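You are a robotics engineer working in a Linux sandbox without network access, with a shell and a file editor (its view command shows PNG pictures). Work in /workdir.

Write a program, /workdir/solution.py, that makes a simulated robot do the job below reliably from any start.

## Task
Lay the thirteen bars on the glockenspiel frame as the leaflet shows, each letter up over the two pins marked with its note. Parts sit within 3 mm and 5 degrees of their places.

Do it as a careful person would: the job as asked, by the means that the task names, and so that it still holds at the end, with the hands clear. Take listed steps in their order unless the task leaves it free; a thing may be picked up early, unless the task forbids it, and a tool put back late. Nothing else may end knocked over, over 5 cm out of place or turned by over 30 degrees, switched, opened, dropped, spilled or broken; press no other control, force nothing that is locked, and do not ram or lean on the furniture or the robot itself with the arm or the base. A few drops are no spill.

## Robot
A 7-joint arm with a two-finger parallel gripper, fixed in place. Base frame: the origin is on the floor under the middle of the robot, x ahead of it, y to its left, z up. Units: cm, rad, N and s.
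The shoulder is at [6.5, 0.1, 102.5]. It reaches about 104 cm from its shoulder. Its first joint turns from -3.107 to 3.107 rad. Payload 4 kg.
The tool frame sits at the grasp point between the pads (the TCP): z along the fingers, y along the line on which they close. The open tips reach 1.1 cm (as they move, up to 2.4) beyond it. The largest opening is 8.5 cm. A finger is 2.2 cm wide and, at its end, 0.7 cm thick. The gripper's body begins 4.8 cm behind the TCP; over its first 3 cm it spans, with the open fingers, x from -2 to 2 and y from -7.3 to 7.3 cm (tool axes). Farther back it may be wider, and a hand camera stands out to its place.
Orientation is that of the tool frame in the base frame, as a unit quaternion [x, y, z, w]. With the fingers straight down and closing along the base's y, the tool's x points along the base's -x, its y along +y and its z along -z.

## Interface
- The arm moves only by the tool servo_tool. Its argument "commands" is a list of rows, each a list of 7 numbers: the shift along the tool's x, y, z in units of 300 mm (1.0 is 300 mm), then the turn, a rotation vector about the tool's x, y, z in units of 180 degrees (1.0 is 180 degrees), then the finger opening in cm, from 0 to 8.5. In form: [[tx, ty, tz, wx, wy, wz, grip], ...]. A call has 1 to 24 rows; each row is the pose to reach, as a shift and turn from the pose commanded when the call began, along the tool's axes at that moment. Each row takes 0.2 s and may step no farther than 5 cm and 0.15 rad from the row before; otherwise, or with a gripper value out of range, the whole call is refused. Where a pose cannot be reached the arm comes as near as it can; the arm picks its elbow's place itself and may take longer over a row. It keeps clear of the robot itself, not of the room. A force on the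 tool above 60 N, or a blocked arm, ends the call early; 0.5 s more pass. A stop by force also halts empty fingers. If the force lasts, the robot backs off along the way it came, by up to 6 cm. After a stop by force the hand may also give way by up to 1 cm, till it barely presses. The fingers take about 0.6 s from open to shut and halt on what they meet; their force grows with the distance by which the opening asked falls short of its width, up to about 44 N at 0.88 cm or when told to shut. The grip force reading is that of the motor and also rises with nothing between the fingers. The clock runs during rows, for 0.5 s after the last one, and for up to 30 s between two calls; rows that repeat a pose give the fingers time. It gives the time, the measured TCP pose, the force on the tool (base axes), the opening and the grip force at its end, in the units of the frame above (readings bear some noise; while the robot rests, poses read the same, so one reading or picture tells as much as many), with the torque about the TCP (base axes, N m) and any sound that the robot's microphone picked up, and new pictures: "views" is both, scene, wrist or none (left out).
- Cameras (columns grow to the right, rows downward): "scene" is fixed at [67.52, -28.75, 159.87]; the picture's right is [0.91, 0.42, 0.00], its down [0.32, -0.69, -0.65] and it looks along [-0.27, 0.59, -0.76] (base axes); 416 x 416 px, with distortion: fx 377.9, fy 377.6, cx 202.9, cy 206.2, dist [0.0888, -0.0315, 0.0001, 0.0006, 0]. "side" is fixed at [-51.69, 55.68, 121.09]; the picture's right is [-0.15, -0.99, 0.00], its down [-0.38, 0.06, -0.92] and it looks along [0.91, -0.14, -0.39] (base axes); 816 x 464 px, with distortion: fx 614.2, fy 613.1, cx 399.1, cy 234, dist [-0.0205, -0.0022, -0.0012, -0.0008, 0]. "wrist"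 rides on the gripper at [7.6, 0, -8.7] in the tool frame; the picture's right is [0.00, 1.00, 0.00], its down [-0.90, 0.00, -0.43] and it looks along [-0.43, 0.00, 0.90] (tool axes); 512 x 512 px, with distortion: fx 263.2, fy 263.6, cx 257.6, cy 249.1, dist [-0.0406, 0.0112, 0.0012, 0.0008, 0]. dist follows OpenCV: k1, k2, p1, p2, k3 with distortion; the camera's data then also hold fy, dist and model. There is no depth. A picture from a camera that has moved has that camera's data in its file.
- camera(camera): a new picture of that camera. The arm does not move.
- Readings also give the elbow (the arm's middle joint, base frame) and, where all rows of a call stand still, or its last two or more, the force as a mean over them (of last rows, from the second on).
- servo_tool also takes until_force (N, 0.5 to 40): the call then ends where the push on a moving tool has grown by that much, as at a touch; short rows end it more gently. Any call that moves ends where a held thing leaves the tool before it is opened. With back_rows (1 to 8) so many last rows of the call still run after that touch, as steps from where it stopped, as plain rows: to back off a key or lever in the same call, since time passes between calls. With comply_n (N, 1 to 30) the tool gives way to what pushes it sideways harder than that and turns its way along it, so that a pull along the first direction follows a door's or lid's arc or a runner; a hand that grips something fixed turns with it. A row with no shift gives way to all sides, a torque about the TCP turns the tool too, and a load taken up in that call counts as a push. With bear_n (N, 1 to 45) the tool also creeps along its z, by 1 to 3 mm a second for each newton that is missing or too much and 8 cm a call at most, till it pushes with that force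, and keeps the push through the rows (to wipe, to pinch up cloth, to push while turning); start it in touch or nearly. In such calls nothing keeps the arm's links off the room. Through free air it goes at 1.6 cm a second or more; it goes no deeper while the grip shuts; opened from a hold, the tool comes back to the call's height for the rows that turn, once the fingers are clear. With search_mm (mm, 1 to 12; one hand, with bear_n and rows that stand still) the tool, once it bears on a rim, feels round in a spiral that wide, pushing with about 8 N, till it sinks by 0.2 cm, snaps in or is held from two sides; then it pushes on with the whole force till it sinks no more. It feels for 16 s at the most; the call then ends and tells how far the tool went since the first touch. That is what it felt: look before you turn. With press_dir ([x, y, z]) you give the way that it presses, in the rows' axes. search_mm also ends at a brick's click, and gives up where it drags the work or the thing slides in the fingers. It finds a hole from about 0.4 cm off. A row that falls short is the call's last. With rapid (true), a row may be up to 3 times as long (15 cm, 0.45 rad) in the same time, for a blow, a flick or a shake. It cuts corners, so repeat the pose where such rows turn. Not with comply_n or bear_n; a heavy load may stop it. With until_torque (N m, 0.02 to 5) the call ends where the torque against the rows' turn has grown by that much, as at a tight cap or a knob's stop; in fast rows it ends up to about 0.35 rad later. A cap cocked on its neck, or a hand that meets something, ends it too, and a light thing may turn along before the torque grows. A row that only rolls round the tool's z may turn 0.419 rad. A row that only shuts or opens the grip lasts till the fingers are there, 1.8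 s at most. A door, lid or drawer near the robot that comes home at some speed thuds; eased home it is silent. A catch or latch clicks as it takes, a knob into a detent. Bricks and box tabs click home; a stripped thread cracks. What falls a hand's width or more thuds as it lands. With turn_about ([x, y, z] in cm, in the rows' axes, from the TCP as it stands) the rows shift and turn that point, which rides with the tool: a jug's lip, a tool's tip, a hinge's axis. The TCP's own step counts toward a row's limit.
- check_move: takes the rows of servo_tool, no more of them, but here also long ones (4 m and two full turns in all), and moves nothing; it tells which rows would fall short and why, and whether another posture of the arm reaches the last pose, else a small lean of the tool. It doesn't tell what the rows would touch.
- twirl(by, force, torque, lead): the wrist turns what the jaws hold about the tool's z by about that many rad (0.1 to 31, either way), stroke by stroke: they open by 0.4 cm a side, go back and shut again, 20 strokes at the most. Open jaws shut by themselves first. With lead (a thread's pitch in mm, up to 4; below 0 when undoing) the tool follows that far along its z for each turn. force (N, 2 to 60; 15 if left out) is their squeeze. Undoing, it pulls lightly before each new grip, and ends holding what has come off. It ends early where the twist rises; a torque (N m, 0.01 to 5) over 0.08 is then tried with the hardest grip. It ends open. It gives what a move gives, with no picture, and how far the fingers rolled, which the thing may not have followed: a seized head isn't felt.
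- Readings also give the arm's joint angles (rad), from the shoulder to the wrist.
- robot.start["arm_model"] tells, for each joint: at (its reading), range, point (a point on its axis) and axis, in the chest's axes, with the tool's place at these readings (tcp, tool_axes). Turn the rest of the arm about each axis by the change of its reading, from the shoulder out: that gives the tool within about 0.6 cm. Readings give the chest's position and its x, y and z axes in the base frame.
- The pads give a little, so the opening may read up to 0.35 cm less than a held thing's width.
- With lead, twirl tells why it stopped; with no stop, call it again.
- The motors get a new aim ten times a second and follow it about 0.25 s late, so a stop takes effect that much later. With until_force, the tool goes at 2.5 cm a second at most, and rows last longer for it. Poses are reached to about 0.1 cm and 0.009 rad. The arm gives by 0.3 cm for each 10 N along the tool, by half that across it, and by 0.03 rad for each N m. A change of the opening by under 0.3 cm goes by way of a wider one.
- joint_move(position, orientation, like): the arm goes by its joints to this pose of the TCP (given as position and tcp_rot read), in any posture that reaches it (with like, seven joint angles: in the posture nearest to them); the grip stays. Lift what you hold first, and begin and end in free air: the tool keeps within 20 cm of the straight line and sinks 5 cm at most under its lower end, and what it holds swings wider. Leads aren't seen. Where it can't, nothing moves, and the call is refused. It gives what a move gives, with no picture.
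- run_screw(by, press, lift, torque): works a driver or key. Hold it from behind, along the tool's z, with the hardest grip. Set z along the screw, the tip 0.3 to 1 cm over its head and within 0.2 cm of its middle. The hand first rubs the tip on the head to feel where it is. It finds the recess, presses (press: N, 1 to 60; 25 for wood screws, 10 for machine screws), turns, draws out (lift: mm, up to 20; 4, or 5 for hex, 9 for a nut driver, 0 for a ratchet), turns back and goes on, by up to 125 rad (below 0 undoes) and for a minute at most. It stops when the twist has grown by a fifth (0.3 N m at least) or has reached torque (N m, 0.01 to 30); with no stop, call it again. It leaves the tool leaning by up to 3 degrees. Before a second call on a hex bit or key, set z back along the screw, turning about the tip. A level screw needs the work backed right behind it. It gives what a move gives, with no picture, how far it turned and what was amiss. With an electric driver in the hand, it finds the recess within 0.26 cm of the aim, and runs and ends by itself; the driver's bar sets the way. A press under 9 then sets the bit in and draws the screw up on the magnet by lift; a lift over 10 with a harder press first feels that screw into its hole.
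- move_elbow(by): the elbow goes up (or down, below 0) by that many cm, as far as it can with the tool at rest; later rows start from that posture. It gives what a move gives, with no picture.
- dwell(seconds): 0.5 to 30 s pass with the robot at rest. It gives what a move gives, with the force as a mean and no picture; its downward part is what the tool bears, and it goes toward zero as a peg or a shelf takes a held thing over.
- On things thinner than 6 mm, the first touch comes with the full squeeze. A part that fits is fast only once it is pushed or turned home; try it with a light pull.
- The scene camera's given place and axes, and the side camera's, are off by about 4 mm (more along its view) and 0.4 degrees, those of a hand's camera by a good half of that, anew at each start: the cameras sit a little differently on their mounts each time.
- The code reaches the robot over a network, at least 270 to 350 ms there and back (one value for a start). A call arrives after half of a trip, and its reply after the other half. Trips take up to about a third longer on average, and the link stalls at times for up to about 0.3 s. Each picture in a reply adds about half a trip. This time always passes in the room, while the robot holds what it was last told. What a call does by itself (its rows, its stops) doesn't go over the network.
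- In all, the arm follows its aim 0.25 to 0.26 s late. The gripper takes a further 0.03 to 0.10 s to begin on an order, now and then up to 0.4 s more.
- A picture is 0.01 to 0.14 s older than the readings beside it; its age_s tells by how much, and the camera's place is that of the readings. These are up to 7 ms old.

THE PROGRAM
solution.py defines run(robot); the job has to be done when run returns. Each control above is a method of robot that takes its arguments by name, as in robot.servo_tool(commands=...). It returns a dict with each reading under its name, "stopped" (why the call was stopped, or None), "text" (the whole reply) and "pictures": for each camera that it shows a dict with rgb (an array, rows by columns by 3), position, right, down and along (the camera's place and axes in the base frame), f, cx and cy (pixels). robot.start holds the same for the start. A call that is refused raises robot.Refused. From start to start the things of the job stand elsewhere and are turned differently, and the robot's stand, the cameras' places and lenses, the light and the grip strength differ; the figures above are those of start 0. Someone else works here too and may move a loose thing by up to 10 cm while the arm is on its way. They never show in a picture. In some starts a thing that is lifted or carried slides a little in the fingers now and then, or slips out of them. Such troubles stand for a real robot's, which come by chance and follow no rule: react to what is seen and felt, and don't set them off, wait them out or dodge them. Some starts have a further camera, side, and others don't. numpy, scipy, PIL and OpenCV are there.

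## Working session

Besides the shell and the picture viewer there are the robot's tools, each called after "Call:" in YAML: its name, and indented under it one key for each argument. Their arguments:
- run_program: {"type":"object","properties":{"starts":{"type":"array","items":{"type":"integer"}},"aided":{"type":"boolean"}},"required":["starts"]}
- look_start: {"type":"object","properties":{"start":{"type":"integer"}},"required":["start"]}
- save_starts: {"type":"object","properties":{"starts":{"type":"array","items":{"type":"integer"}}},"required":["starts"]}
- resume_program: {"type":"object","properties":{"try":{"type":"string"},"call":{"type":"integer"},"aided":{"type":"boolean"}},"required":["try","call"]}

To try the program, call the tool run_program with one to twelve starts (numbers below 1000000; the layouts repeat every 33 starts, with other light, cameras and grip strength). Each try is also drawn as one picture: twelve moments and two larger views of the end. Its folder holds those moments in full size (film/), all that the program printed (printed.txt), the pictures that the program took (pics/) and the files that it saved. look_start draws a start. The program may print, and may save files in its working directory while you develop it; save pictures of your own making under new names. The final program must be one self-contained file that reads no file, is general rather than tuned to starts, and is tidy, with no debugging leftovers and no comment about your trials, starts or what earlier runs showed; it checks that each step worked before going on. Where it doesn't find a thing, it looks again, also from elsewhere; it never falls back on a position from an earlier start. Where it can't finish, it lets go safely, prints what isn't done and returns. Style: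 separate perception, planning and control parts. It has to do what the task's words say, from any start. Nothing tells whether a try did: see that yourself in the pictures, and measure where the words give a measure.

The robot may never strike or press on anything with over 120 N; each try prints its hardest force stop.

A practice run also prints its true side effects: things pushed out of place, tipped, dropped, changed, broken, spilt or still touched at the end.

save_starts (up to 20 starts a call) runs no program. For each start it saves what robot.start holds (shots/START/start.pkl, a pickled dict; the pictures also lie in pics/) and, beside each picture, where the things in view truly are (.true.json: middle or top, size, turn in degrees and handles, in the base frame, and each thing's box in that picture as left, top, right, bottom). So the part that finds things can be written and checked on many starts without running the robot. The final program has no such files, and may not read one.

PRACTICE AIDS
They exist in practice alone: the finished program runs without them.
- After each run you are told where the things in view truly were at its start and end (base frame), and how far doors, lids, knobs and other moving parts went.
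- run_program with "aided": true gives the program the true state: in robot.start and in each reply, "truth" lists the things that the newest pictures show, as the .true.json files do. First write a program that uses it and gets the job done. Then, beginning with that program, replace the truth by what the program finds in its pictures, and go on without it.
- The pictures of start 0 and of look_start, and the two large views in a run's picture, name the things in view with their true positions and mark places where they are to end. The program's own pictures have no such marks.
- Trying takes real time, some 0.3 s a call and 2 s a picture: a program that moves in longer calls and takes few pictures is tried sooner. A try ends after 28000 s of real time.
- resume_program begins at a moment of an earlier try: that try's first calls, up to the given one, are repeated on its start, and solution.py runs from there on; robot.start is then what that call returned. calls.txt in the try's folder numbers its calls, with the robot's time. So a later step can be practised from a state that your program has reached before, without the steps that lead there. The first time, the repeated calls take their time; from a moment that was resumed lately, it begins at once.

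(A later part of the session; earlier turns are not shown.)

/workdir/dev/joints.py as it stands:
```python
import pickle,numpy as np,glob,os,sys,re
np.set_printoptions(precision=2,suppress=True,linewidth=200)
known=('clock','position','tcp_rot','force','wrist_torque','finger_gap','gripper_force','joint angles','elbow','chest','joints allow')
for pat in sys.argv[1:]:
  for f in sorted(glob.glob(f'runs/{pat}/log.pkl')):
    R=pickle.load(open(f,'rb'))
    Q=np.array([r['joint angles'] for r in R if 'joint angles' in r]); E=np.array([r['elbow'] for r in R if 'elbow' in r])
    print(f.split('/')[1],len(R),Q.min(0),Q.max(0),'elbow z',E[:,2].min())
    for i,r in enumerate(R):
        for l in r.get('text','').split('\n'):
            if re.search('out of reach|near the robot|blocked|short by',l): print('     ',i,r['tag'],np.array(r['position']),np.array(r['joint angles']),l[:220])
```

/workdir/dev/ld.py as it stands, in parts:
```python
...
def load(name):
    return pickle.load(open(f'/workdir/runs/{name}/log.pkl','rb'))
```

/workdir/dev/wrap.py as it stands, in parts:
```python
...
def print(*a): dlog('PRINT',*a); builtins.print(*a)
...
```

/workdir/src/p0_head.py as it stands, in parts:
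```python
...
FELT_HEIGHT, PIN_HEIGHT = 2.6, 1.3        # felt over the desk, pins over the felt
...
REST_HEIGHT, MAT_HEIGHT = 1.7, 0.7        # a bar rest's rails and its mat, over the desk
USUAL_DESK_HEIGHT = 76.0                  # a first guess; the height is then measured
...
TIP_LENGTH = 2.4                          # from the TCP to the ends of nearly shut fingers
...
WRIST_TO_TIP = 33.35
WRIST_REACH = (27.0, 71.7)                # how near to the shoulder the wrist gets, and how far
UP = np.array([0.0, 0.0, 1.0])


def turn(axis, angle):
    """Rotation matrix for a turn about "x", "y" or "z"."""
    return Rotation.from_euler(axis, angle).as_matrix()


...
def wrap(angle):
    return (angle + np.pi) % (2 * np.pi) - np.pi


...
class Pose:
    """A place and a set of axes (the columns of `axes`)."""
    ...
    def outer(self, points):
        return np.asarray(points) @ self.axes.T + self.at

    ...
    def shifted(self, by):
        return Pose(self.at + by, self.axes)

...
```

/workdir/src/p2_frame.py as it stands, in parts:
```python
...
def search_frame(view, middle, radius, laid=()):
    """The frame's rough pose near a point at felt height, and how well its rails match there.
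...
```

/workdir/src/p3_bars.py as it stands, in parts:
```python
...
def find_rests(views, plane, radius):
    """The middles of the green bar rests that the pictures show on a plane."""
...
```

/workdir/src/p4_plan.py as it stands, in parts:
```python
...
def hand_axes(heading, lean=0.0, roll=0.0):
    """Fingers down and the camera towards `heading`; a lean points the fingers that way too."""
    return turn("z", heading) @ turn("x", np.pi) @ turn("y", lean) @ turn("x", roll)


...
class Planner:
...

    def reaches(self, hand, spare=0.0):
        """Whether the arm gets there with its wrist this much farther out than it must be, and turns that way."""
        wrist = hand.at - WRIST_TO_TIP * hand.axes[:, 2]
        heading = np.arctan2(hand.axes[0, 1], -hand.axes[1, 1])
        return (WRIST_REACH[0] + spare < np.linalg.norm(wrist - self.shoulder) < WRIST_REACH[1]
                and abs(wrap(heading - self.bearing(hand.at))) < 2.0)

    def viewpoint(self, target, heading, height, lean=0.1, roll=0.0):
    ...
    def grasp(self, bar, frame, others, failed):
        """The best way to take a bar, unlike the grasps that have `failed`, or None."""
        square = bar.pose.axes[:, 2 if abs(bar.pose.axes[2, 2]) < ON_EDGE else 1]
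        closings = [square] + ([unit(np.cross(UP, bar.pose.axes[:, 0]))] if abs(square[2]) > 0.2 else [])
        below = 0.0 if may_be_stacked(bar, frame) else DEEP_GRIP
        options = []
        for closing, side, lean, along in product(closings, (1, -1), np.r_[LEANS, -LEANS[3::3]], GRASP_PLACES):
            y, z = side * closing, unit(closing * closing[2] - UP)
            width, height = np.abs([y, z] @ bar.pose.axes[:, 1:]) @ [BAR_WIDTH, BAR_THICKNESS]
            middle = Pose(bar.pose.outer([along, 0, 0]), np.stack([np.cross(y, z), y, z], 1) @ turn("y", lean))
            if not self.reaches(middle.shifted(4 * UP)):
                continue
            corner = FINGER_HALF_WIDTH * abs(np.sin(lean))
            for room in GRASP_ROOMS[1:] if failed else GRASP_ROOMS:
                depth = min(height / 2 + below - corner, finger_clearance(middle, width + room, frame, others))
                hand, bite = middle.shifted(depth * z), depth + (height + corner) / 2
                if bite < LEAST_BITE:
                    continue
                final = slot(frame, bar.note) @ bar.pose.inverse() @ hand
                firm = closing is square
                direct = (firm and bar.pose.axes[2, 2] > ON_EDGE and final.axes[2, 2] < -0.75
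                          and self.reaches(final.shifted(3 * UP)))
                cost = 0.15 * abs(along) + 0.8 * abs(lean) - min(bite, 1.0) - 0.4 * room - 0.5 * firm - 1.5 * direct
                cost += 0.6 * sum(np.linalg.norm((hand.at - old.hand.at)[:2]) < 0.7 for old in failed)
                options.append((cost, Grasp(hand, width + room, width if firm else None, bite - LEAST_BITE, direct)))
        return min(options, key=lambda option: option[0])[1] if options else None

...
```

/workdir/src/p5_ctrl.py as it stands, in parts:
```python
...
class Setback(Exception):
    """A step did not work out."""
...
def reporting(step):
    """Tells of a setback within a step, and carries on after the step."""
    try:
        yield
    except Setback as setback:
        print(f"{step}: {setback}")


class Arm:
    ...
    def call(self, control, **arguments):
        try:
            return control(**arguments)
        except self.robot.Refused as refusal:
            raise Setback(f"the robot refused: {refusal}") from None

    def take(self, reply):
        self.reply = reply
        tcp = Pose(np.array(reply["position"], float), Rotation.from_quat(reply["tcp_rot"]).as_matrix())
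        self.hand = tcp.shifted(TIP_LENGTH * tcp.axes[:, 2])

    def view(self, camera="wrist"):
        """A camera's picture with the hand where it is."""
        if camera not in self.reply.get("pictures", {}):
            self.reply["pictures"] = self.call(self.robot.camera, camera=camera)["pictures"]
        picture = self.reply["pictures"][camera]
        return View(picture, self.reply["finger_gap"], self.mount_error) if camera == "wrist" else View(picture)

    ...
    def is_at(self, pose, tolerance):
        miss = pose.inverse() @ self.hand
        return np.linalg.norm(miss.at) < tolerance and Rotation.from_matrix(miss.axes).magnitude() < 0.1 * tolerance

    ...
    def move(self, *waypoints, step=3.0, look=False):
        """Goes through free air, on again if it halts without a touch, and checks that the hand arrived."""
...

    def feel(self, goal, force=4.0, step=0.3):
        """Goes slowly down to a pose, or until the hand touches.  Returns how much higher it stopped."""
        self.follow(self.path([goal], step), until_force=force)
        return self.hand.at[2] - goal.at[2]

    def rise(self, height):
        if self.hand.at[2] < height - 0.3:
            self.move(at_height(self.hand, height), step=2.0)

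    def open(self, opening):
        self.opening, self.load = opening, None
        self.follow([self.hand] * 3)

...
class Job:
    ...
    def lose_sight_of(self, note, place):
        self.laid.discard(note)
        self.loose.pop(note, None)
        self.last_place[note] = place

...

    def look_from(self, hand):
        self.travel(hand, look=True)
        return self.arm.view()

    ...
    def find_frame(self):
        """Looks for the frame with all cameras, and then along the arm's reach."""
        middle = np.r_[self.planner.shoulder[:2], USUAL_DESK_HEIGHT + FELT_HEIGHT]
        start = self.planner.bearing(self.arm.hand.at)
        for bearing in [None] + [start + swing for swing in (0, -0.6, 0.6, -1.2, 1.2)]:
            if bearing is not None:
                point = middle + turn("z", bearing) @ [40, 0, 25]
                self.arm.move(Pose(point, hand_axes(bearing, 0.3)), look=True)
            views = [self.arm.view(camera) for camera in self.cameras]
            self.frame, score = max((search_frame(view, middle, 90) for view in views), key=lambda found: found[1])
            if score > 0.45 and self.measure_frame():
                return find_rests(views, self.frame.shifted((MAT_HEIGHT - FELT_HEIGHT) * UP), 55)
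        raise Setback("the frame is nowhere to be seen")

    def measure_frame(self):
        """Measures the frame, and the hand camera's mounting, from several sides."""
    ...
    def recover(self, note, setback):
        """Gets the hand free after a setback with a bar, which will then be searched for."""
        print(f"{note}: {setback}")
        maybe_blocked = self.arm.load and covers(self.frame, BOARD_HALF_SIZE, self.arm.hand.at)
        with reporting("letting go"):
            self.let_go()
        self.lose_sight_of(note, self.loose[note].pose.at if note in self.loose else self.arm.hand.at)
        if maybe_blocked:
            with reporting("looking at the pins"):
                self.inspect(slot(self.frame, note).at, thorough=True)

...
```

```bash
cd /workdir && grep -n "grasp\|pick\|follow_bar\|feel" runs/032_start31/log.txt | cut -c1-150 | sed -n 1,40p; python - <<'P'
import pickle,numpy as np
from scipy.spatial.transform import Rotation
np.set_printoptions(precision=2,suppress=True,linewidth=200)
R=pickle.load(open('runs/032_start31/log.pkl','rb'))
sh=np.add(R[0]['chest position'],R[0]['arm_model']['point'][1]); print(sh)
for i,r in enumerate(R[:75]):
    A=Rotation.from_quat(r['tcp_rot']).as_matrix(); tip=np.array(r['position'])+2.4*A[:,2]; w=tip-33.35*A[:,2]
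    print(i,r['tag'],tip,'lean %.1f'%np.degrees(np.arccos(-A[2,2])),'wrist %.2f'%np.linalg.norm(w-sh),np.array(r['joint angles']))
P
ls runs/031_start31/pics | head -40
```

```text
22:#11 grasp -> G(P[32.55 62.19 77.2 ] [ 48.3 -12.  180. ] op3.2 sp0.89 True) t=42
23:#12 follow_bar C# -> C# [32.52 62.2  77.97] h48 up1.00 o0.55 l0.95 | err [-0.08  0.    0.07] -1 tilt 0 t=47
24:#14 feel -> 0.03 t=51
25:#16 pick C# -> P[ 0.25  0.04 -0.68] [   0.1  -11.8 -179.7] t=54
26:#17 follow_bar C# -> C# [54.   59.9  81.17] h45 up1.00 o0.57 l0.68 | err [-0.1   0.1  -0.13] -0 tilt 0 t=58
28:#20 feel -> -0.07 t=62
31:#23 follow_bar C# -> C# [54.23 59.67 78.68] h45 up1.00 o0.54 l0.93 | err [-0.17  0.07 -0.12] -0 tilt 0 t=67
32:#23 grasp -> G(P[66.81 25.97 77.2 ] [ 39.7 -12.  180. ] op3.2 sp0.89 True) t=67
33:#24 follow_bar D# -> D# [66.78 25.92 77.97] h39 up1.00 o0.56 l0.91 | err [-0.12  0.02  0.07] -1 tilt 0 t=71
34:#26 feel -> 0.12 t=75
35:#28 pick D# -> P[ 0.15  0.03 -0.62] [  -0.   -11.9 -179.9] t=78
36:#29 follow_bar D# -> D# [55.98 57.54 81.6 ] h45 up1.00 o0.60 l0.77 | err [-0.12  0.14  0.1 ] -0 tilt 1 t=82
38:#31 feel -> -0.04 t=86
41:#34 follow_bar D# -> D# [56.19 57.31 78.87] h44 up1.00 o0.58 l0.88 | err [-0.11  0.01  0.07] 0 tilt 0 t=90
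42:#34 grasp -> G(P[38.47 56.61 77.14] [ 49.6  -9.  180. ] op3.2 sp0.91 True) t=90
43:#35 follow_bar F# -> F# [38.39 56.69 77.97] h50 up1.00 o0.62 l0.77 | err [-0.11 -0.01  0.07] -0 tilt 0 t=93
44:#37 feel -> 0.00 t=97
45:#39 pick F# -> P[ 0.05  0.01 -0.77] [  0.   -9.2 179.8] t=100
46:#40 follow_bar F# -> F# [59.86 53.18 81.28] h44 up1.00 o0.60 l0.80 | err [-0.14  0.08  0.08] -1 tilt 4 t=103
48:#42 feel -> -0.02 t=107
51:#45 follow_bar F# -> F# [60.01 52.83 78.79] h44 up1.00 o0.62 l0.81 | err [ 0.01  0.03 -0.01] -1 tilt 0 t=112
52:#45 grasp -> G(P[75.91 15.07 77.14] [ 34.8  -9.  180. ] op3.2 sp0.91 True) t=112
53:#46 follow_bar G# -> G# [75.88 15.13 77.97] h35 up1.00 o0.57 l0.92 | err [-0.12  0.03  0.07] -0 tilt 0 t=117
54:#48 feel -> -0.05 t=121
55:#50 pick G# -> P[ 0.25  0.03 -0.81] [  -0.2   -8.9 -179.7] t=124
56:#51 follow_bar G# -> G# [61.68 50.74 81.12] h45 up1.00 o0.57 l0.85 | err [-0.12  0.04  0.12] -0 tilt 6 t=128
58:#55 feel -> -0.03 t=135
61:#60 follow_bar G# -> G# [61.78 50.78 78.88] h44 up1.00 o0.61 l0.90 | err [-0.02  0.08  0.08] 0 tilt 0 t=144
62:#60 grasp -> G(P[23.38 70.11 77.14] [ 49.6  -9.  180. ] op3.2 sp0.91 True) t=144
63:#61 follow_bar A# -> A# [23.32 70.06 77.97] h50 up1.00 o0.59 l0.92 | err [-0.18  0.06  0.07] -0 tilt 0 t=149
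64:#63 feel -> 0.07 t=153
65:#65 pick A# -> P[ 0.02 -0.14 -0.76] [  -0.1   -9.2 -179.6] t=156
66:#66 follow_bar A# -> A# [63.63 48.56 80.93] h44 up1.00 o0.59 l0.85 | err [-0.17 -0.04 -0.07] -1 tilt 0 t=161
68:#68 feel -> 0.02 t=164
71:#71 follow_bar A# -> A# [63.72 48.68 78.93] h44 up1.00 o0.64 l0.91 | err [-0.08  0.08  0.13] -1 tilt 0 t=168
72:#71 grasp -> G(P[26.24 67.25 77.03] [ 46.8  -3.  180. ] op3.2 sp0.97 True) t=168
73:#72 follow_bar C -> C [26.2  67.23 77.97] h47 up1.00 o0.79 l0.89 | err [-0.1   0.03  0.07] -0 tilt 0 t=173
74:#74 feel -> 0.04 t=177
75:#76 pick C -> P[-0.06  0.02 -0.88] [  0.4  -3.  179.9] t=180
76:#77 follow_bar C -> C [45.   52.71 81.42] h45 up1.00 o0.71 l0.86 | err [-0.1   0.01  0.02] -1 tilt 0 t=183
[  6.21  -0.51 102.48]
0 start [ 47.69  26.05 100.51] lean 0.0 wrist 58.40 [ 0.38  0.47 -0.28  1.32  0.13  1.37  2.48]
1 _run_code/find_frame/measure_frame [51.68 45.23 91.59] lean 5.5 wrist 65.26 [ 0.87  0.81  0.2   0.99 -0.16  1.26  0.1 ]
2 find_frame/measure_frame/look_from [53.57 47.56 87.7 ] lean 6.0 wrist 67.74 [ 0.73  0.95 -0.04  0.82 -0.05  1.31  0.95]
3 find_frame/measure_frame/look_from [49.45 42.43 87.58] lean 28.6 wrist 47.21 [ 0.87  0.55  0.16  1.78 -0.32  0.33  0.31]
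4 find_frame/measure_frame/look_from [54.28 46.7  87.6 ] lean 5.8 wrist 68.04 [ 1.    0.99  0.56  0.82 -0.39  1.36 -0.71]
5 find_frame/measure_frame/look_from [54.98 43.23 87.5 ] lean 21.1 wrist 66.03 [ 0.6   0.93  0.17  0.93 -0.52  1.33  0.45]
6 _run_code/inspect/look_from [68.97 18.02 88.35] lean 5.6 wrist 65.43 [ 0.39  0.88  0.33  0.96 -0.32  1.25  0.68]
7 _run_code/inspect/look_from [68.2  16.11 88.25] lean 22.1 wrist 63.31 [ 0.13  0.86  0.16  1.07 -0.55  1.23  0.99]
8 _run_code/inspect/look_from [68.51 18.89 88.18] lean 15.5 wrist 61.47 [ 0.62  0.81  0.47  1.19 -0.18  1.    0.53]
9 _run_code/inspect/look_from [25.18 59.51 88.54] lean 5.8 wrist 62.93 [ 1.49  0.81  0.43  1.13 -0.3   1.17 -0.3 ]
10 _run_code/inspect/look_from [24.88 57.31 88.2 ] lean 22.2 wrist 51.36 [ 1.36  0.58  0.26  1.64 -0.47  0.62  0.01]
11 _run_code/inspect/look_from [25.17 60.05 88.09] lean 15.4 wrist 67.32 [ 1.59  0.96  0.53  0.88 -0.16  1.4  -0.46]
12 pick/look_closely/look_from [32.67 62.22 81.96] lean 11.6 wrist 63.03 [ 1.39  0.93  0.41  1.13 -0.31  0.95 -0.16]
13 lay_bars/advance/pick [32.43 62.19 79.35] lean 12.1 wrist 62.04 [ 1.38  0.95  0.39  1.18 -0.33  0.87 -0.15]
14 advance/pick/feel [32.44 62.15 77.23] lean 11.8 wrist 62.00 [ 1.39  0.98  0.38  1.18 -0.33  0.84 -0.15]
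15 advance/pick/shut_on [32.43 62.15 77.25] lean 11.8 wrist 62.00 [ 1.39  0.98  0.38  1.18 -0.33  0.84 -0.15]
16 advance/pick/rise [32.59 62.04 82.57] lean 11.8 wrist 62.81 [ 1.38  0.91  0.4   1.14 -0.29  0.95 -0.17]
17 advance/place/look_from [53.95 59.73 80.6 ] lean 12.1 wrist 70.79 [ 0.99  1.18  0.36  0.59 -0.33  1.2  -0.02]
18 lay_bars/advance/place [54.4  59.49 80.14] lean 13.8 wrist 69.81 [ 1.    1.15  0.35  0.67 -0.33  1.12  0.01]
19 lay_bars/advance/place [54.33 59.54 79.96] lean 14.1 wrist 69.66 [ 1.01  1.15  0.36  0.69 -0.33  1.1   0.  ]
20 advance/place/feel [54.28 59.54 78.87] lean 13.7 wrist 69.66 [ 1.    1.16  0.35  0.69 -0.33  1.09  0.02]
21 advance/place/open [54.25 59.57 78.92] lean 13.7 wrist 69.68 [ 1.    1.16  0.35  0.69 -0.33  1.09  0.01]
22 advance/place/rise [54.36 59.52 81.64] lean 13.7 wrist 70.10 [ 0.99  1.14  0.35  0.65 -0.32  1.15  0.01]
23 advance/check_seats/look_from [50.23 55.67 83.27] lean 6.0 wrist 69.32 [ 1.02  1.07  0.38  0.72 -0.34  1.29  0.01]
24 pick/look_closely/look_from [66.71 25.85 82.15] lean 11.7 wrist 60.72 [ 0.52  0.87  0.3   1.22 -0.38  0.91  0.56]
25 lay_bars/advance/pick [66.82 25.94 79.25] lean 12.3 wrist 60.11 [ 0.52  0.91  0.31  1.25 -0.43  0.85  0.59]
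26 advance/pick/feel [66.74 25.94 77.32] lean 11.9 wrist 59.91 [ 0.52  0.93  0.3   1.26 -0.43  0.81  0.6 ]
27 advance/pick/shut_on [66.75 25.93 77.33] lean 11.9 wrist 59.91 [ 0.52  0.93  0.3   1.26 -0.43  0.81  0.6 ]
28 advance/pick/rise [66.74 25.98 82.41] lean 11.8 wrist 60.84 [ 0.53  0.87  0.32  1.22 -0.4   0.92  0.56]
29 advance/place/look_from [55.98 57.38 80.91] lean 12.0 wrist 70.31 [ 0.95  1.15  0.36  0.64 -0.34  1.18  0.04]
30 lay_bars/advance/place [56.18 57.26 79.87] lean 12.3 wrist 70.05 [ 0.96  1.16  0.36  0.66 -0.34  1.15  0.05]
31 advance/place/feel [56.21 57.14 78.86] lean 12.2 wrist 69.87 [ 0.96  1.16  0.36  0.68 -0.34  1.12  0.04]
32 advance/place/open [56.21 57.14 78.9 ] lean 12.4 wrist 69.82 [ 0.96  1.16  0.36  0.68 -0.34  1.12  0.04]
33 advance/place/rise [56.07 57.05 81.7 ] lean 12.4 wrist 70.04 [ 0.96  1.13  0.36  0.65 -0.33  1.18  0.03]
34 advance/check_seats/look_from [52.15 53.52 83.44] lean 5.6 wrist 69.11 [ 0.98  1.07  0.38  0.73 -0.35  1.29  0.06]
35 pick/look_closely/look_from [38.54 56.49 81.8 ] lean 8.8 wrist 61.74 [ 1.24  0.89  0.38  1.19 -0.33  0.96  0.02]
36 lay_bars/advance/pick [38.28 56.69 79.31] lean 8.8 wrist 61.35 [ 1.24  0.92  0.36  1.21 -0.34  0.91  0.02]
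37 advance/pick/feel [38.37 56.76 77.14] lean 9.2 wrist 60.88 [ 1.23  0.95  0.35  1.23 -0.34  0.86  0.03]
38 advance/pick/shut_on [38.42 56.76 77.2 ] lean 9.2 wrist 60.95 [ 1.23  0.95  0.35  1.23 -0.34  0.86  0.03]
39 advance/pick/rise [38.47 56.71 82.62] lean 9.2 wrist 61.84 [ 1.24  0.88  0.36  1.19 -0.31  0.97  0.01]
40 advance/place/look_from [59.97 53.12 80.59] lean 9.3 wrist 71.39 [ 0.85  1.2   0.35  0.52 -0.35  1.29  0.1 ]
41 lay_bars/advance/place [60.03 52.93 79.83] lean 4.9 wrist 73.75 [ 0.79  1.39  0.35  0.08 -0.35  1.59  0.03]
42 advance/place/feel [60.   52.78 78.75] lean 5.0 wrist 73.42 [ 0.8   1.36  0.38  0.19 -0.37  1.52  0.04]
43 advance/place/open [60.   52.77 78.74] lean 5.0 wrist 73.41 [ 0.8   1.36  0.38  0.19 -0.37  1.52  0.04]
44 advance/place/rise [60.11 52.66 81.51] lean 5.2 wrist 73.72 [ 0.78  1.38  0.37  0.04 -0.38  1.63  0.02]
45 advance/check_seats/look_from [55.68 49.02 83.39] lean 5.7 wrist 68.19 [ 0.95  1.05  0.52  0.81 -0.48  1.27  0.21]
46 pick/look_closely/look_from [76.   15.15 81.97] lean 9.0 wrist 67.94 [ 0.35  1.08  0.51  0.8  -0.56  1.23  0.65]
47 lay_bars/advance/pick [75.89 15.16 79.33] lean 9.2 wrist 67.28 [ 0.35  1.1   0.49  0.84 -0.56  1.16  0.68]
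48 advance/pick/feel [75.74 15.09 77.09] lean 8.9 wrist 66.86 [ 0.36  1.12  0.49  0.87 -0.56  1.11  0.68]
49 advance/pick/shut_on [75.76 15.07 77.13] lean 8.9 wrist 66.88 [ 0.36  1.12  0.49  0.87 -0.56  1.11  0.68]
50 advance/pick/rise [75.77 15.09 82.38] lean 8.8 wrist 67.75 [ 0.35  1.06  0.5   0.81 -0.53  1.22  0.65]
51 advance/place/look_from [61.66 50.54 80.54] lean 9.0 wrist 70.99 [ 0.85  1.19  0.49  0.56 -0.48  1.29  0.19]
52 lay_bars/advance/place [61.63 50.54 80.09] lean 4.3 wrist 73.67 [ 0.76  1.38  0.51  0.09 -0.5   1.61  0.07]
53 lay_bars/advance/place [61.72 50.36 79.92] lean 4.1 wrist 73.68 [ 0.75  1.4   0.56  0.04 -0.55  1.64  0.05]
54 lay_bars/advance/place [61.71 50.37 79.95] lean 4.1 wrist 73.68 [ 0.75  1.4   0.56  0.04 -0.55  1.64  0.05]
55 advance/place/feel [61.66 50.53 78.71] lean 4.0 wrist 73.66 [ 0.75  1.42  0.6   0.03 -0.59  1.63  0.05]
56 advance/place/open [61.66 50.41 78.77] lean 3.8 wrist 73.71 [ 0.74  1.42  0.6   0.02 -0.59  1.63  0.05]
57 advance/place/rise [61.63 50.38 79.49] lean 3.9 wrist 73.71 [ 0.74  1.41  0.6   0.02 -0.59  1.64  0.04]
58 advance/place/rise [61.41 50.33 81.55] lean 4.1 wrist 73.70 [ 0.75  1.38  0.63  0.04 -0.62  1.66  0.05]
59 advance/check_seats/look_from [61.4  50.32 81.53] lean 4.1 wrist 73.69 [ 0.75  1.38  0.63  0.04 -0.62  1.66  0.05]
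60 advance/check_seats/look_from [57.69 46.62 83.48] lean 5.8 wrist 67.93 [ 0.94  1.06  0.64  0.83 -0.58  1.29  0.3 ]
61 pick/look_closely/look_from [23.34 70.12 81.95] lean 9.0 wrist 69.13 [ 1.56  1.12  0.66  0.75 -0.55  1.25 -0.26]
62 lay_bars/advance/pick [23.23 70.04 79.34] lean 9.0 wrist 68.60 [ 1.56  1.14  0.64  0.79 -0.56  1.19 -0.26]
63 advance/pick/feel [23.43 70.05 77.21] lean 9.2 wrist 68.44 [ 1.57  1.17  0.64  0.81 -0.56  1.15 -0.26]
64 advance/pick/shut_on [23.5  70.04 77.22] lean 9.2 wrist 68.44 [ 1.57  1.17  0.64  0.81 -0.56  1.15 -0.26]
65 advance/pick/rise [23.53 70.   82.62] lean 9.2 wrist 69.22 [ 1.55  1.11  0.64  0.74 -0.52  1.26 -0.28]
66 advance/place/look_from [63.8  48.57 80.26] lean 8.9 wrist 71.35 [ 0.82  1.22  0.59  0.53 -0.59  1.32  0.25]
67 lay_bars/advance/place [63.86 48.63 80.01] lean 9.7 wrist 70.91 [ 0.83  1.21  0.59  0.57 -0.59  1.28  0.27]
68 advance/place/feel [63.87 48.63 78.87] lean 9.7 wrist 70.78 [ 0.83  1.22  0.59  0.58 -0.59  1.26  0.27]
69 advance/place/open [63.89 48.62 78.88] lean 9.7 wrist 70.79 [ 0.83  1.22  0.59  0.58 -0.59  1.26  0.27]
70 advance/place/rise [63.91 48.59 81.59] lean 9.7 wrist 71.19 [ 0.83  1.2   0.59  0.54 -0.58  1.32  0.25]
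71 advance/check_seats/look_from [59.58 44.51 83.44] lean 5.8 wrist 67.95 [ 0.89  1.06  0.61  0.82 -0.57  1.29  0.34]
72 pick/look_closely/look_from [26.17 67.   81.93] lean 2.8 wrist 70.18 [ 1.46  1.14  0.62  0.67 -0.55  1.4  -0.27]
73 lay_bars/advance/pick [26.14 67.25 79.13] lean 3.1 wrist 69.72 [ 1.46  1.17  0.61  0.7  -0.55  1.33 -0.26]
74 advance/pick/feel [26.22 67.33 77.06] lean 3.0 wrist 69.60 [ 1.47  1.19  0.62  0.72 -0.58  1.3  -0.24]
000_scene.json
000_scene.png
000_side.json
000_side.png
000_wrist.json
000_wrist.png
001_wrist.json
001_wrist.png
003_wrist.json
003_wrist.png
004_wrist.json
004_wrist.png
006_wrist.json
006_wrist.png
007_wrist.json
007_wrist.png
009_wrist.json
009_wrist.png
010_wrist.json
010_wrist.png
012_wrist.json
012_wrist.png
013_wrist.json
013_wrist.png
015_wrist.json
015_wrist.png
016_wrist.json
016_wrist.png
017_wrist.json
017_wrist.png
024_wrist.json
024_wrist.png
036_wrist.json
036_wrist.png
038_wrist.json
038_wrist.png
039_wrist.json
039_wrist.png
040_wrist.json
040_wrist.png
```

Call:
resume_program:
  try: "031_start31"
  call: 20

```text
start 31: the program ran to its end; ended at 63 s after 0 calls; force stops 0; side effects: bar is still touched; picture: runs/035_start31/film.png
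truly, at the start (base frame, cm): natural note bar middle [26.3, 67.2, 77.9], turned -43.0 degrees; sharp note bar middle [32.6, 62.2, 77.9], turned -41.0 degrees; natural note bar middle [78.8, 11.3, 77.9], turned -52.0 degrees; sharp note bar middle [66.9, 25.9, 77.9], turned -50.0 degrees; natural note bar middle [20.4, 72.7, 77.9], turned -43.0 degrees; natural note bar middle [70.3, 22.5, 77.9], turned -53.0 degrees; sharp note bar middle [38.5, 56.7, 77.9], turned -40.0 degrees; natural note bar middle [29.6, 64.8, 77.9], turned -38.0 degrees; sharp note bar middle [76.0, 15.1, 77.9], turned -55.0 degrees; natural note bar middle [64.0, 29.6, 77.9], turned -53.0 degrees; sharp note bar middle [23.5, 70.0, 77.9], turned -40.0 degrees; natural note bar middle [73.1, 18.8, 77.9], turned -50.0 degrees; natural note bar middle [35.5, 59.3, 77.9], turned -43.0 degrees; bar rest middle [71.5, 20.5, 76.8], turned -53.0 degrees; glockenspiel frame middle [56.6, 49.5, 77.9], turned -45.0 degrees; drive pedal footswitch middle [74.9, 37.4, 80.6], slid to -0.0 (shut 0.0, open 0.2)
truly, at the end (base frame, cm): natural note bar middle [26.3, 67.2, 77.9], turned -43.0 degrees; sharp note bar middle [54.3, 59.5, 80.1], turned -45.0 degrees; natural note bar middle [78.8, 11.3, 77.9], turned -52.0 degrees; sharp note bar middle [66.9, 25.9, 77.9], turned -50.0 degrees; natural note bar middle [20.4, 72.7, 77.9], turned -43.0 degrees; natural note bar middle [70.3, 22.5, 77.9], turned -53.0 degrees; sharp note bar middle [38.5, 56.7, 77.9], turned -40.0 degrees; natural note bar middle [29.5, 64.8, 77.9], turned -39.0 degrees; sharp note bar middle [76.0, 15.1, 77.9], turned -55.0 degrees; natural note bar middle [64.0, 29.6, 77.9], turned -53.0 degrees; sharp note bar middle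 [23.5, 70.0, 77.9], turned -40.0 degrees; natural note bar middle [73.1, 18.8, 77.9], turned -50.0 degrees; natural note bar middle [35.5, 59.3, 77.9], turned -43.0 degrees; glockenspiel frame middle [56.5, 49.4, 77.9], turned -45.0 degrees; glockenspiel leaflet middle [68.2, 69.6, 89.3], turned -45.0 degrees; tempo dial middle [40.3, 77.4, 79.5], turned to 67.5 degrees (shut 0.0, open 270.0)
truly, parts that move: drive pedal footswitch slides from 0 (shut) to 2 (open) mm: -0 at the start, -0 to -0 on the way, -0 at the end; tempo dial turns from 0 (shut) to 270 (open) degrees: 67.5 at the start, 67.5 to 67.5 on the way, 67.5 at the end
clock: 63.0
position: [54.02, 59.16, 82.37]
tcp_rot: [0.922, 0.382, 0.052, -0.023]
force: [2.2, -0.1, 0.5]
wrist_torque: [0.01, -0.07, 0.04]
finger_gap: 2.0
gripper_force: 29.9
joint angles: [0.904, 1.4, 0.525, 0.045, -0.513, 1.59, -0.094]
elbow: [32.24, 32.22, 109.11]
out of reach, approached as far as the arm can: row 1 (row 1: joint 4 at its end (1 is at the shoulder); short by 0.5 cm and 0.017 rad)
joints allow a turn about the tool's z of: [2.967, -3.142]
chest position: [0.01, -0.01, 102.48]
chest axes: [[1.0, 0.0, 0.0], [0.0, 1.0, 0.0], [0.0, 0.0, 1.0]]
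```

```bash
cd /workdir && cat dev/sub.py; python3 - <<'P'
def sub(f,a,b):
    s=open(f).read(); assert s.count(a)==1,(f,a,s.count(a)); open(f,'w').write(s.replace(a,b))
H,PL,C='src/p0_head.py','src/p4_plan.py','src/p5_ctrl.py'
sub(H,'''UP = np.array([0.0, 0.0, 1.0])
''','''EASY_REACH = 67.5                         # this far out, the hand can still level a bar that has tipped in it
EASY_POSTURE = (0.3, 0, 1.7, 0, 0.9, 0)   # the joints after the first, with the elbow up and the hand down
UP = np.array([0.0, 0.0, 1.0])
''')
sub(PL,'''    def reaches(self, hand, spare=0.0):
        """Whether the arm gets there with its wrist this much farther out than it must be, and turns that way."""
        wrist = hand.at - WRIST_TO_TIP * hand.axes[:, 2]
        heading = np.arctan2(hand.axes[0, 1], -hand.axes[1, 1])
        return (WRIST_REACH[0] + spare < np.linalg.norm(wrist - self.shoulder) < WRIST_REACH[1]
                and abs(wrap(heading - self.bearing(hand.at))) < 2.0)
''','''    def stretch(self, hand):
        """How far the wrist is from the shoulder."""
        return np.linalg.norm(hand.at - WRIST_TO_TIP * hand.axes[:, 2] - self.shoulder)

    def reaches(self, hand, spare=0.0):
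        """Whether the arm gets there with its wrist this much farther out than it must be, and turns that way."""
        heading = np.arctan2(hand.axes[0, 1], -hand.axes[1, 1])
        return (WRIST_REACH[0] + spare < self.stretch(hand) < WRIST_REACH[1]
                and abs(wrap(heading - self.bearing(hand.at))) < 2.0)

    def lookout(self, bearing):
        """The hand in free air, high over the near side of the desk and looking out along a bearing."""
        height = USUAL_DESK_HEIGHT + 28 - self.shoulder[2]
        return Pose(self.shoulder + turn("z", bearing) @ [40, 0, height], hand_axes(bearing, 0.3))
''')
sub(PL,'''                cost += 0.6 * sum(''','''                cost += 0.06 * direct * max(self.stretch(final) - EASY_REACH, 0)
                cost += 0.6 * sum(''')
sub(C,'''    def feel(self, goal, force=4.0''','''    def change_posture(self, goal, joints):
        """Goes to a pose by the joints, into the posture nearest to these angles."""
        self.take(self.call(self.robot.joint_move, position=goal.outer(-TIP_LENGTH * UP).tolist(),
                            orientation=Rotation.from_matrix(goal.axes).as_quat().tolist(), like=joints.tolist()))
        if not self.is_at(goal, 1.5):
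            raise Setback("the arm did not change its posture")

    def feel(self, goal, force=4.0''')
sub(C,'''    def look_from(self, hand):
''','''    def untwist(self):
        """Brings the arm into its easy posture if it is twisted so far that a joint might come to its end."""
        bearing = self.planner.bearing(self.arm.hand.at)
        easy, lookout = np.r_[bearing, EASY_POSTURE], self.planner.lookout(bearing)
        if np.abs(self.arm.reply["joint angles"] - easy)[[0, 2, 4]].max() > 1.3:
            self.arm.rise(lookout.at[2])
            self.arm.change_posture(lookout, easy)

    def look_from(self, hand):
''')
sub(C,'''            if bearing is not None:
                point = middle + turn("z", bearing) @ [40, 0, 25]
                self.arm.move(Pose(point, hand_axes(bearing, 0.3)), look=True)
            views = [self.arm.view(camera) for camera in self.cameras]
            self.frame, score = max((search_frame(view, middle, 90) for view in views), key=lambda found: found[1])
            if score > 0.45 and self.measure_frame():
                return find_rests(views, self.frame.shifted((MAT_HEIGHT - FELT_HEIGHT) * UP), 55)
''','''            with reporting("looking for the frame"):
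                self.untwist()
                if bearing is not None:
                    self.arm.move(self.planner.lookout(bearing), look=True)
                views = [self.arm.view(camera) for camera in self.cameras]
                self.frame, score = max((search_frame(view, middle, 90) for view in views), key=lambda found: found[1])
                if score > 0.45 and self.measure_frame():
                    return find_rests(views, self.frame.shifted((MAT_HEIGHT - FELT_HEIGHT) * UP), 55)
''')
sub(C,'''        self.lose_sight_of(note, self.loose[note].pose.at if note in self.loose else self.arm.hand.at)
''','''        self.lose_sight_of(note, self.loose[note].pose.at if note in self.loose else self.arm.hand.at)
        self.untwist()
''')
sub(C,'''            self.arm.rise(lookout.at[2])
            self.arm.change_posture(lookout, easy)
''','''            with reporting("untwisting the arm"):
                self.arm.rise(lookout.at[2])
                self.arm.change_posture(lookout, easy)
''')
sub(C,'''            with reporting("looking for the frame"):
                self.untwist()
''','''            self.untwist()
            with reporting("looking for the frame"):
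''')
P
dev/build.sh wrap; awk 'length>120' src/*.py; python dev/joints.py '01[0-9]_*' '02[0-9]_*' 2>&1 | cut -c1-250 | head -40
```

```text
class Edit:
    def __init__(s,f): s.f='/workdir/'+f; s.s=open(s.f).read()
    def __enter__(s): return s
    def __exit__(s,t,*a):
        if t is None: open(s.f,'w').write(s.s); print('wrote',s.f)
    def sub(s,a,b):
        assert s.s.count(a)==1,(s.s.count(a),a); s.s=s.s.replace(a,b)
    def span(s,a,b,new):
        assert s.s.count(a)==1,(s.s.count(a),a); i=s.s.index(a); j=s.s.index(b,i); s.s=s.s[:i]+new+s.s[j:]
1558 solution.py
010_start5 2 [ 0.42  0.46 -0.28  1.33 -0.07  0.96 -0.03] [0.97 0.48 0.14 1.63 0.13 1.36 2.44] elbow z 139.93
```

Call:
run_program:
  starts: [28,31,29,32]
  aided: true

```text
start 28: the program ran to its end; ended at 366 s after 171 calls; force stops 0; side effects: none; picture: runs/036_start28/film.png
truly, at the start (base frame, cm): natural note bar middle [19.5, 62.0, 77.9], turned -40.0 degrees; sharp note bar middle [26.0, 57.3, 77.9], turned -38.0 degrees; natural note bar middle [78.2, 6.2, 77.9], turned -50.0 degrees; sharp note bar middle [65.8, 20.4, 77.9], turned -48.0 degrees; natural note bar middle [13.3, 67.1, 77.9], turned -40.0 degrees; natural note bar middle [69.3, 17.1, 77.9], turned -51.0 degrees; sharp note bar middle [32.2, 52.2, 77.9], turned -37.0 degrees; natural note bar middle [22.9, 59.8, 77.9], turned -35.0 degrees; sharp note bar middle [75.2, 9.9, 77.9], turned -53.0 degrees; natural note bar middle [62.8, 24.0, 77.9], turned -51.0 degrees; sharp note bar middle [16.5, 64.7, 77.9], turned -37.0 degrees; natural note bar middle [72.2, 13.5, 77.9], turned -48.0 degrees; natural note bar middle [29.1, 54.6, 77.9], turned -40.0 degrees; bar rest middle [70.5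, 15.1, 76.8], turned -51.0 degrees
truly, at the end (base frame, cm): natural note bar middle [41.7, 49.3, 78.8], turned -45.0 degrees; sharp note bar middle [50.6, 56.3, 78.8], turned -45.0 degrees; natural note bar middle [43.9, 47.4, 78.8], turned -45.0 degrees; sharp note bar middle [52.7, 53.9, 78.8], turned -45.0 degrees; natural note bar middle [46.1, 45.7, 78.8], turned -45.0 degrees; natural note bar middle [48.3, 43.7, 78.8], turned -45.0 degrees; sharp note bar middle [56.4, 49.6, 78.8], turned -45.0 degrees; natural note bar middle [50.5, 41.8, 78.8], turned -45.0 degrees; sharp note bar middle [58.2, 47.4, 78.8], turned -45.0 degrees; natural note bar middle [52.7, 40.0, 78.8], turned -45.0 degrees; sharp note bar middle [60.1, 45.1, 78.8], turned -44.0 degrees; natural note bar middle [54.9, 38.1, 78.8], turned -45.0 degrees; natural note bar middle [57.0, 36.1, 78.8], turned -46.0 degrees; glockenspiel frame middle [52.9, 46.1, 77.9], turned -45.0 degrees; drive pedal footswitch middle [71.4, 33.9, 80.6], slid to -0.0 (shut 0.0, open 0.2); drive gain knob middle [75.2, 40.1, 80.3], turned to 135.0 degrees (shut 0.0, open 270.0)
truly, parts that move: drive pedal footswitch slides from 0 (shut) to 2 (open) mm: -0 at the start, -0 to -0 on the way, -0 at the end; drive gain knob turns from 0 (shut) to 270 (open) degrees: 135 at the start, 135 to 135 on the way, 135 at the end; echo pedal footswitch slides from 0 (shut) to 2 (open) mm: -0 at the start, -0 to -0 on the way, -0 at the end; metronome switch turns from -12 (shut) to 12 (open) degrees: -12 at the start, -12 to -12 on the way, -12 at the end; tempo dial turns from 0 (shut) to 270 (open) degrees: 67.5 at the start, 67.5 to 67.5 on the way, 67.5 at the end
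All thirteen bars lie on their pins.

start 31: the program ran to its end; ended at 376 s after 174 calls; force stops 0; side effects: none; picture: runs/036_start31/film.png
truly, at the start (base frame, cm): natural note bar middle [26.3, 67.2, 77.9], turned -43.0 degrees; sharp note bar middle [32.6, 62.2, 77.9], turned -41.0 degrees; natural note bar middle [78.8, 11.3, 77.9], turned -52.0 degrees; sharp note bar middle [66.9, 25.9, 77.9], turned -50.0 degrees; natural note bar middle [20.4, 72.7, 77.9], turned -43.0 degrees; natural note bar middle [70.3, 22.5, 77.9], turned -53.0 degrees; sharp note bar middle [38.5, 56.7, 77.9], turned -40.0 degrees; natural note bar middle [29.6, 64.8, 77.9], turned -38.0 degrees; sharp note bar middle [76.0, 15.1, 77.9], turned -55.0 degrees; natural note bar middle [64.0, 29.6, 77.9], turned -53.0 degrees; sharp note bar middle [23.5, 70.0, 77.9], turned -40.0 degrees; natural note bar middle [73.1, 18.8, 77.9], turned -50.0 degrees; natural note bar middle [35.5, 59.3, 77.9], turned -43.0 degrees; bar rest middle [71.5, 20.5, 76.8], turned -53.0 degrees; glockenspiel frame middle [56.6, 49.5, 77.9], turned -45.0 degrees; drive pedal footswitch middle [74.9, 37.4, 80.6], slid to -0.0 (shut 0.0, open 0.2)
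truly, at the end (base frame, cm): natural note bar middle [45.1, 52.9, 78.8], turned -45.0 degrees; sharp note bar middle [54.3, 59.8, 78.8], turned -45.0 degrees; natural note bar middle [47.3, 51.1, 78.8], turned -45.0 degrees; sharp note bar middle [56.1, 57.5, 78.8], turned -45.0 degrees; natural note bar middle [49.5, 49.2, 78.8], turned -45.0 degrees; natural note bar middle [51.7, 47.3, 78.8], turned -45.0 degrees; sharp note bar middle [59.7, 53.2, 78.8], turned -45.0 degrees; natural note bar middle [54.0, 45.4, 78.8], turned -45.0 degrees; sharp note bar middle [61.7, 51.0, 78.8], turned -45.0 degrees; natural note bar middle [56.2, 43.6, 78.8], turned -45.0 degrees; sharp note bar middle [63.6, 48.8, 78.8], turned -46.0 degrees; natural note bar middle [58.4, 41.7, 78.8], turned -45.0 degrees; natural note bar middle [60.5, 39.6, 78.8], turned -45.0 degrees; glockenspiel frame middle [56.3, 49.7, 77.9], turned -45.0 degrees; glockenspiel leaflet middle [68.2, 69.6, 89.3], turned -45.0 degrees; drive pedal footswitch middle [74.9, 37.4, 80.6], slid to -0.0 (shut 0.0, open 0.2)
truly, parts that move: drive pedal footswitch slides from 0 (shut) to 2 (open) mm: -0 at the start, -0 to -0 on the way, -0 at the end; echo pedal footswitch slides from 0 (shut) to 2 (open) mm: -0 at the start, -0 to -0 on the way, -0 at the end; tempo dial turns from 0 (shut) to 270 (open) degrees: 67.5 at the start, 67.5 to 67.5 on the way, 67.5 at the end; metronome switch turns from -12 (shut) to 12 (open) degrees: -12 at the start, -12 to -12 on the way, -12 at the end; drive gain knob turns from 0 (shut) to 270 (open) degrees: 135 at the start, 135 to 135 on the way, 135 at the end
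All thirteen bars lie on their pins.

start 29: the program ran to its end; ended at 373 s after 169 calls; force stops 0; side effects: none; picture: runs/036_start29/film.png
truly, at the start (base frame, cm): natural note bar middle [22.1, 65.7, 77.9], turned -46.0 degrees; sharp note bar middle [28.2, 60.4, 77.9], turned -44.0 degrees; natural note bar middle [82.0, 9.8, 77.9], turned -34.0 degrees; sharp note bar middle [66.2, 20.1, 77.9], turned -33.0 degrees; natural note bar middle [16.5, 71.5, 77.9], turned -46.0 degrees; natural note bar middle [70.4, 17.9, 77.9], turned -36.0 degrees; sharp note bar middle [33.9, 54.7, 77.9], turned -43.0 degrees; natural note bar middle [25.3, 63.2, 77.9], turned -41.0 degrees; sharp note bar middle [78.1, 12.5, 77.9], turned -37.0 degrees; natural note bar middle [62.4, 22.7, 77.9], turned -36.0 degrees; sharp note bar middle [19.4, 68.7, 77.9], turned -43.0 degrees; natural note bar middle [74.3, 15.2, 77.9], turned -33.0 degrees; natural note bar middle [30.9, 57.4, 77.9], turned -46.0 degrees; bar rest middle [25.3, 63.2, 76.8], turned -43.0 degrees
truly, at the end (base frame, cm): natural note bar middle [45.0, 53.0, 78.8], turned -45.0 degrees; sharp note bar middle [54.1, 60.0, 78.8], turned -45.0 degrees; natural note bar middle [47.3, 51.2, 78.8], turned -45.0 degrees; sharp note bar middle [56.1, 57.6, 78.8], turned -46.0 degrees; natural note bar middle [49.4, 49.3, 78.8], turned -46.0 degrees; natural note bar middle [51.6, 47.4, 78.8], turned -46.0 degrees; sharp note bar middle [59.8, 53.3, 78.8], turned -46.0 degrees; natural note bar middle [53.9, 45.5, 78.8], turned -45.0 degrees; sharp note bar middle [61.5, 51.0, 78.8], turned -46.0 degrees; natural note bar middle [56.0, 43.6, 78.8], turned -46.0 degrees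; sharp note bar middle [63.5, 48.7, 78.8], turned -46.0 degrees; natural note bar middle [58.2, 41.7, 78.8], turned -46.0 degrees; natural note bar middle [60.5, 39.6, 78.8], turned -46.0 degrees; glockenspiel frame middle [56.2, 49.8, 77.9], turned -46.0 degrees; drive pedal footswitch middle [74.9, 37.4, 80.6], slid to -0.0 (shut 0.0, open 0.2); drive gain knob middle [78.8, 43.7, 80.3], turned to 135.0 degrees (shut 0.0, open 270.0)
truly, parts that move: drive pedal footswitch slides from 0 (shut) to 2 (open) mm: -0 at the start, -0 to -0 on the way, -0 at the end; drive gain knob turns from 0 (shut) to 270 (open) degrees: 135 at the start, 135 to 135 on the way, 135 at the end; echo pedal footswitch slides from 0 (shut) to 2 (open) mm: -0 at the start, -0 to -0 on the way, -0 at the end; metronome switch turns from -12 (shut) to 12 (open) degrees: -12 at the start, -12 to -12 on the way, -12 at the end; tempo dial turns from 0 (shut) to 270 (open) degrees: 67.5 at the start, 67.5 to 67.5 on the way, 67.5 at the end
All thirteen bars lie on their pins.

start 32: the program ran to its end; ended at 357 s after 170 calls; force stops 0; side effects: none; picture: runs/036_start32/film.png
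truly, at the start (base frame, cm): natural note bar middle [20.4, 60.9, 77.9], turned -40.0 degrees; sharp note bar middle [26.9, 56.2, 77.9], turned -39.0 degrees; natural note bar middle [82.5, 5.4, 77.9], turned -43.0 degrees; sharp note bar middle [68.5, 18.0, 77.9], turned -41.0 degrees; natural note bar middle [14.2, 66.1, 77.9], turned -40.0 degrees; natural note bar middle [72.4, 15.2, 77.9], turned -44.0 degrees; sharp note bar middle [33.1, 51.0, 77.9], turned -37.0 degrees; natural note bar middle [23.7, 58.6, 77.9], turned -36.0 degrees; sharp note bar middle [79.1, 8.7, 77.9], turned -46.0 degrees; natural note bar middle [65.1, 21.2, 77.9], turned -44.0 degrees; sharp note bar middle [17.4, 63.6, 77.9], turned -37.0 degrees; natural note bar middle [75.8, 11.9, 77.9], turned -41.0 degrees; natural note bar middle [29.9, 53.4, 77.9], turned -40.0 degrees; bar rest middle [23.7, 58.6, 76.8], turned -38.0 degrees; glockenspiel frame middle [56.6, 42.4, 77.9], turned -45.0 degrees; tempo dial middle [40.2, 70.3, 79.5], turned to 67.5 degrees (shut 0.0, open 270.0)
truly, at the end (base frame, cm): natural note bar middle [45.1, 45.8, 78.8], turned -45.0 degrees; sharp note bar middle [54.2, 52.7, 78.8], turned -45.0 degrees; natural note bar middle [47.3, 44.0, 78.8], turned -45.0 degrees; sharp note bar middle [56.1, 50.5, 78.8], turned -45.0 degrees; natural note bar middle [49.6, 42.1, 78.8], turned -45.0 degrees; natural note bar middle [51.7, 40.2, 78.8], turned -45.0 degrees; sharp note bar middle [59.8, 46.1, 78.8], turned -45.0 degrees; natural note bar middle [53.9, 38.2, 78.8], turned -45.0 degrees; sharp note bar middle [61.7, 43.9, 78.8], turned -45.0 degrees; natural note bar middle [56.2, 36.5, 78.8], turned -45.0 degrees; sharp note bar middle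 [63.6, 41.6, 78.8], turned -44.0 degrees; natural note bar middle [58.4, 34.6, 78.8], turned -45.0 degrees; natural note bar middle [60.6, 32.5, 78.8], turned -46.0 degrees; glockenspiel frame middle [56.4, 42.6, 77.9], turned -45.0 degrees; drive pedal footswitch middle [74.9, 30.3, 80.6], slid to -0.0 (shut 0.0, open 0.2); drive gain knob middle [78.8, 36.6, 80.3], turned to 135.0 degrees (shut 0.0, open 270.0)
truly, parts that move: tempo dial turns from 0 (shut) to 270 (open) degrees: 67.5 at the start, 67.5 to 67.5 on the way, 67.5 at the end; drive pedal footswitch slides from 0 (shut) to 2 (open) mm: -0 at the start, -0 to -0 on the way, -0 at the end; drive gain knob turns from 0 (shut) to 270 (open) degrees: 135 at the start, 135 to 135 on the way, 135 at the end; echo pedal footswitch slides from 0 (shut) to 2 (open) mm: -0 at the start, -0 to -0 on the way, -0 at the end
All thirteen bars lie on their pins.
```

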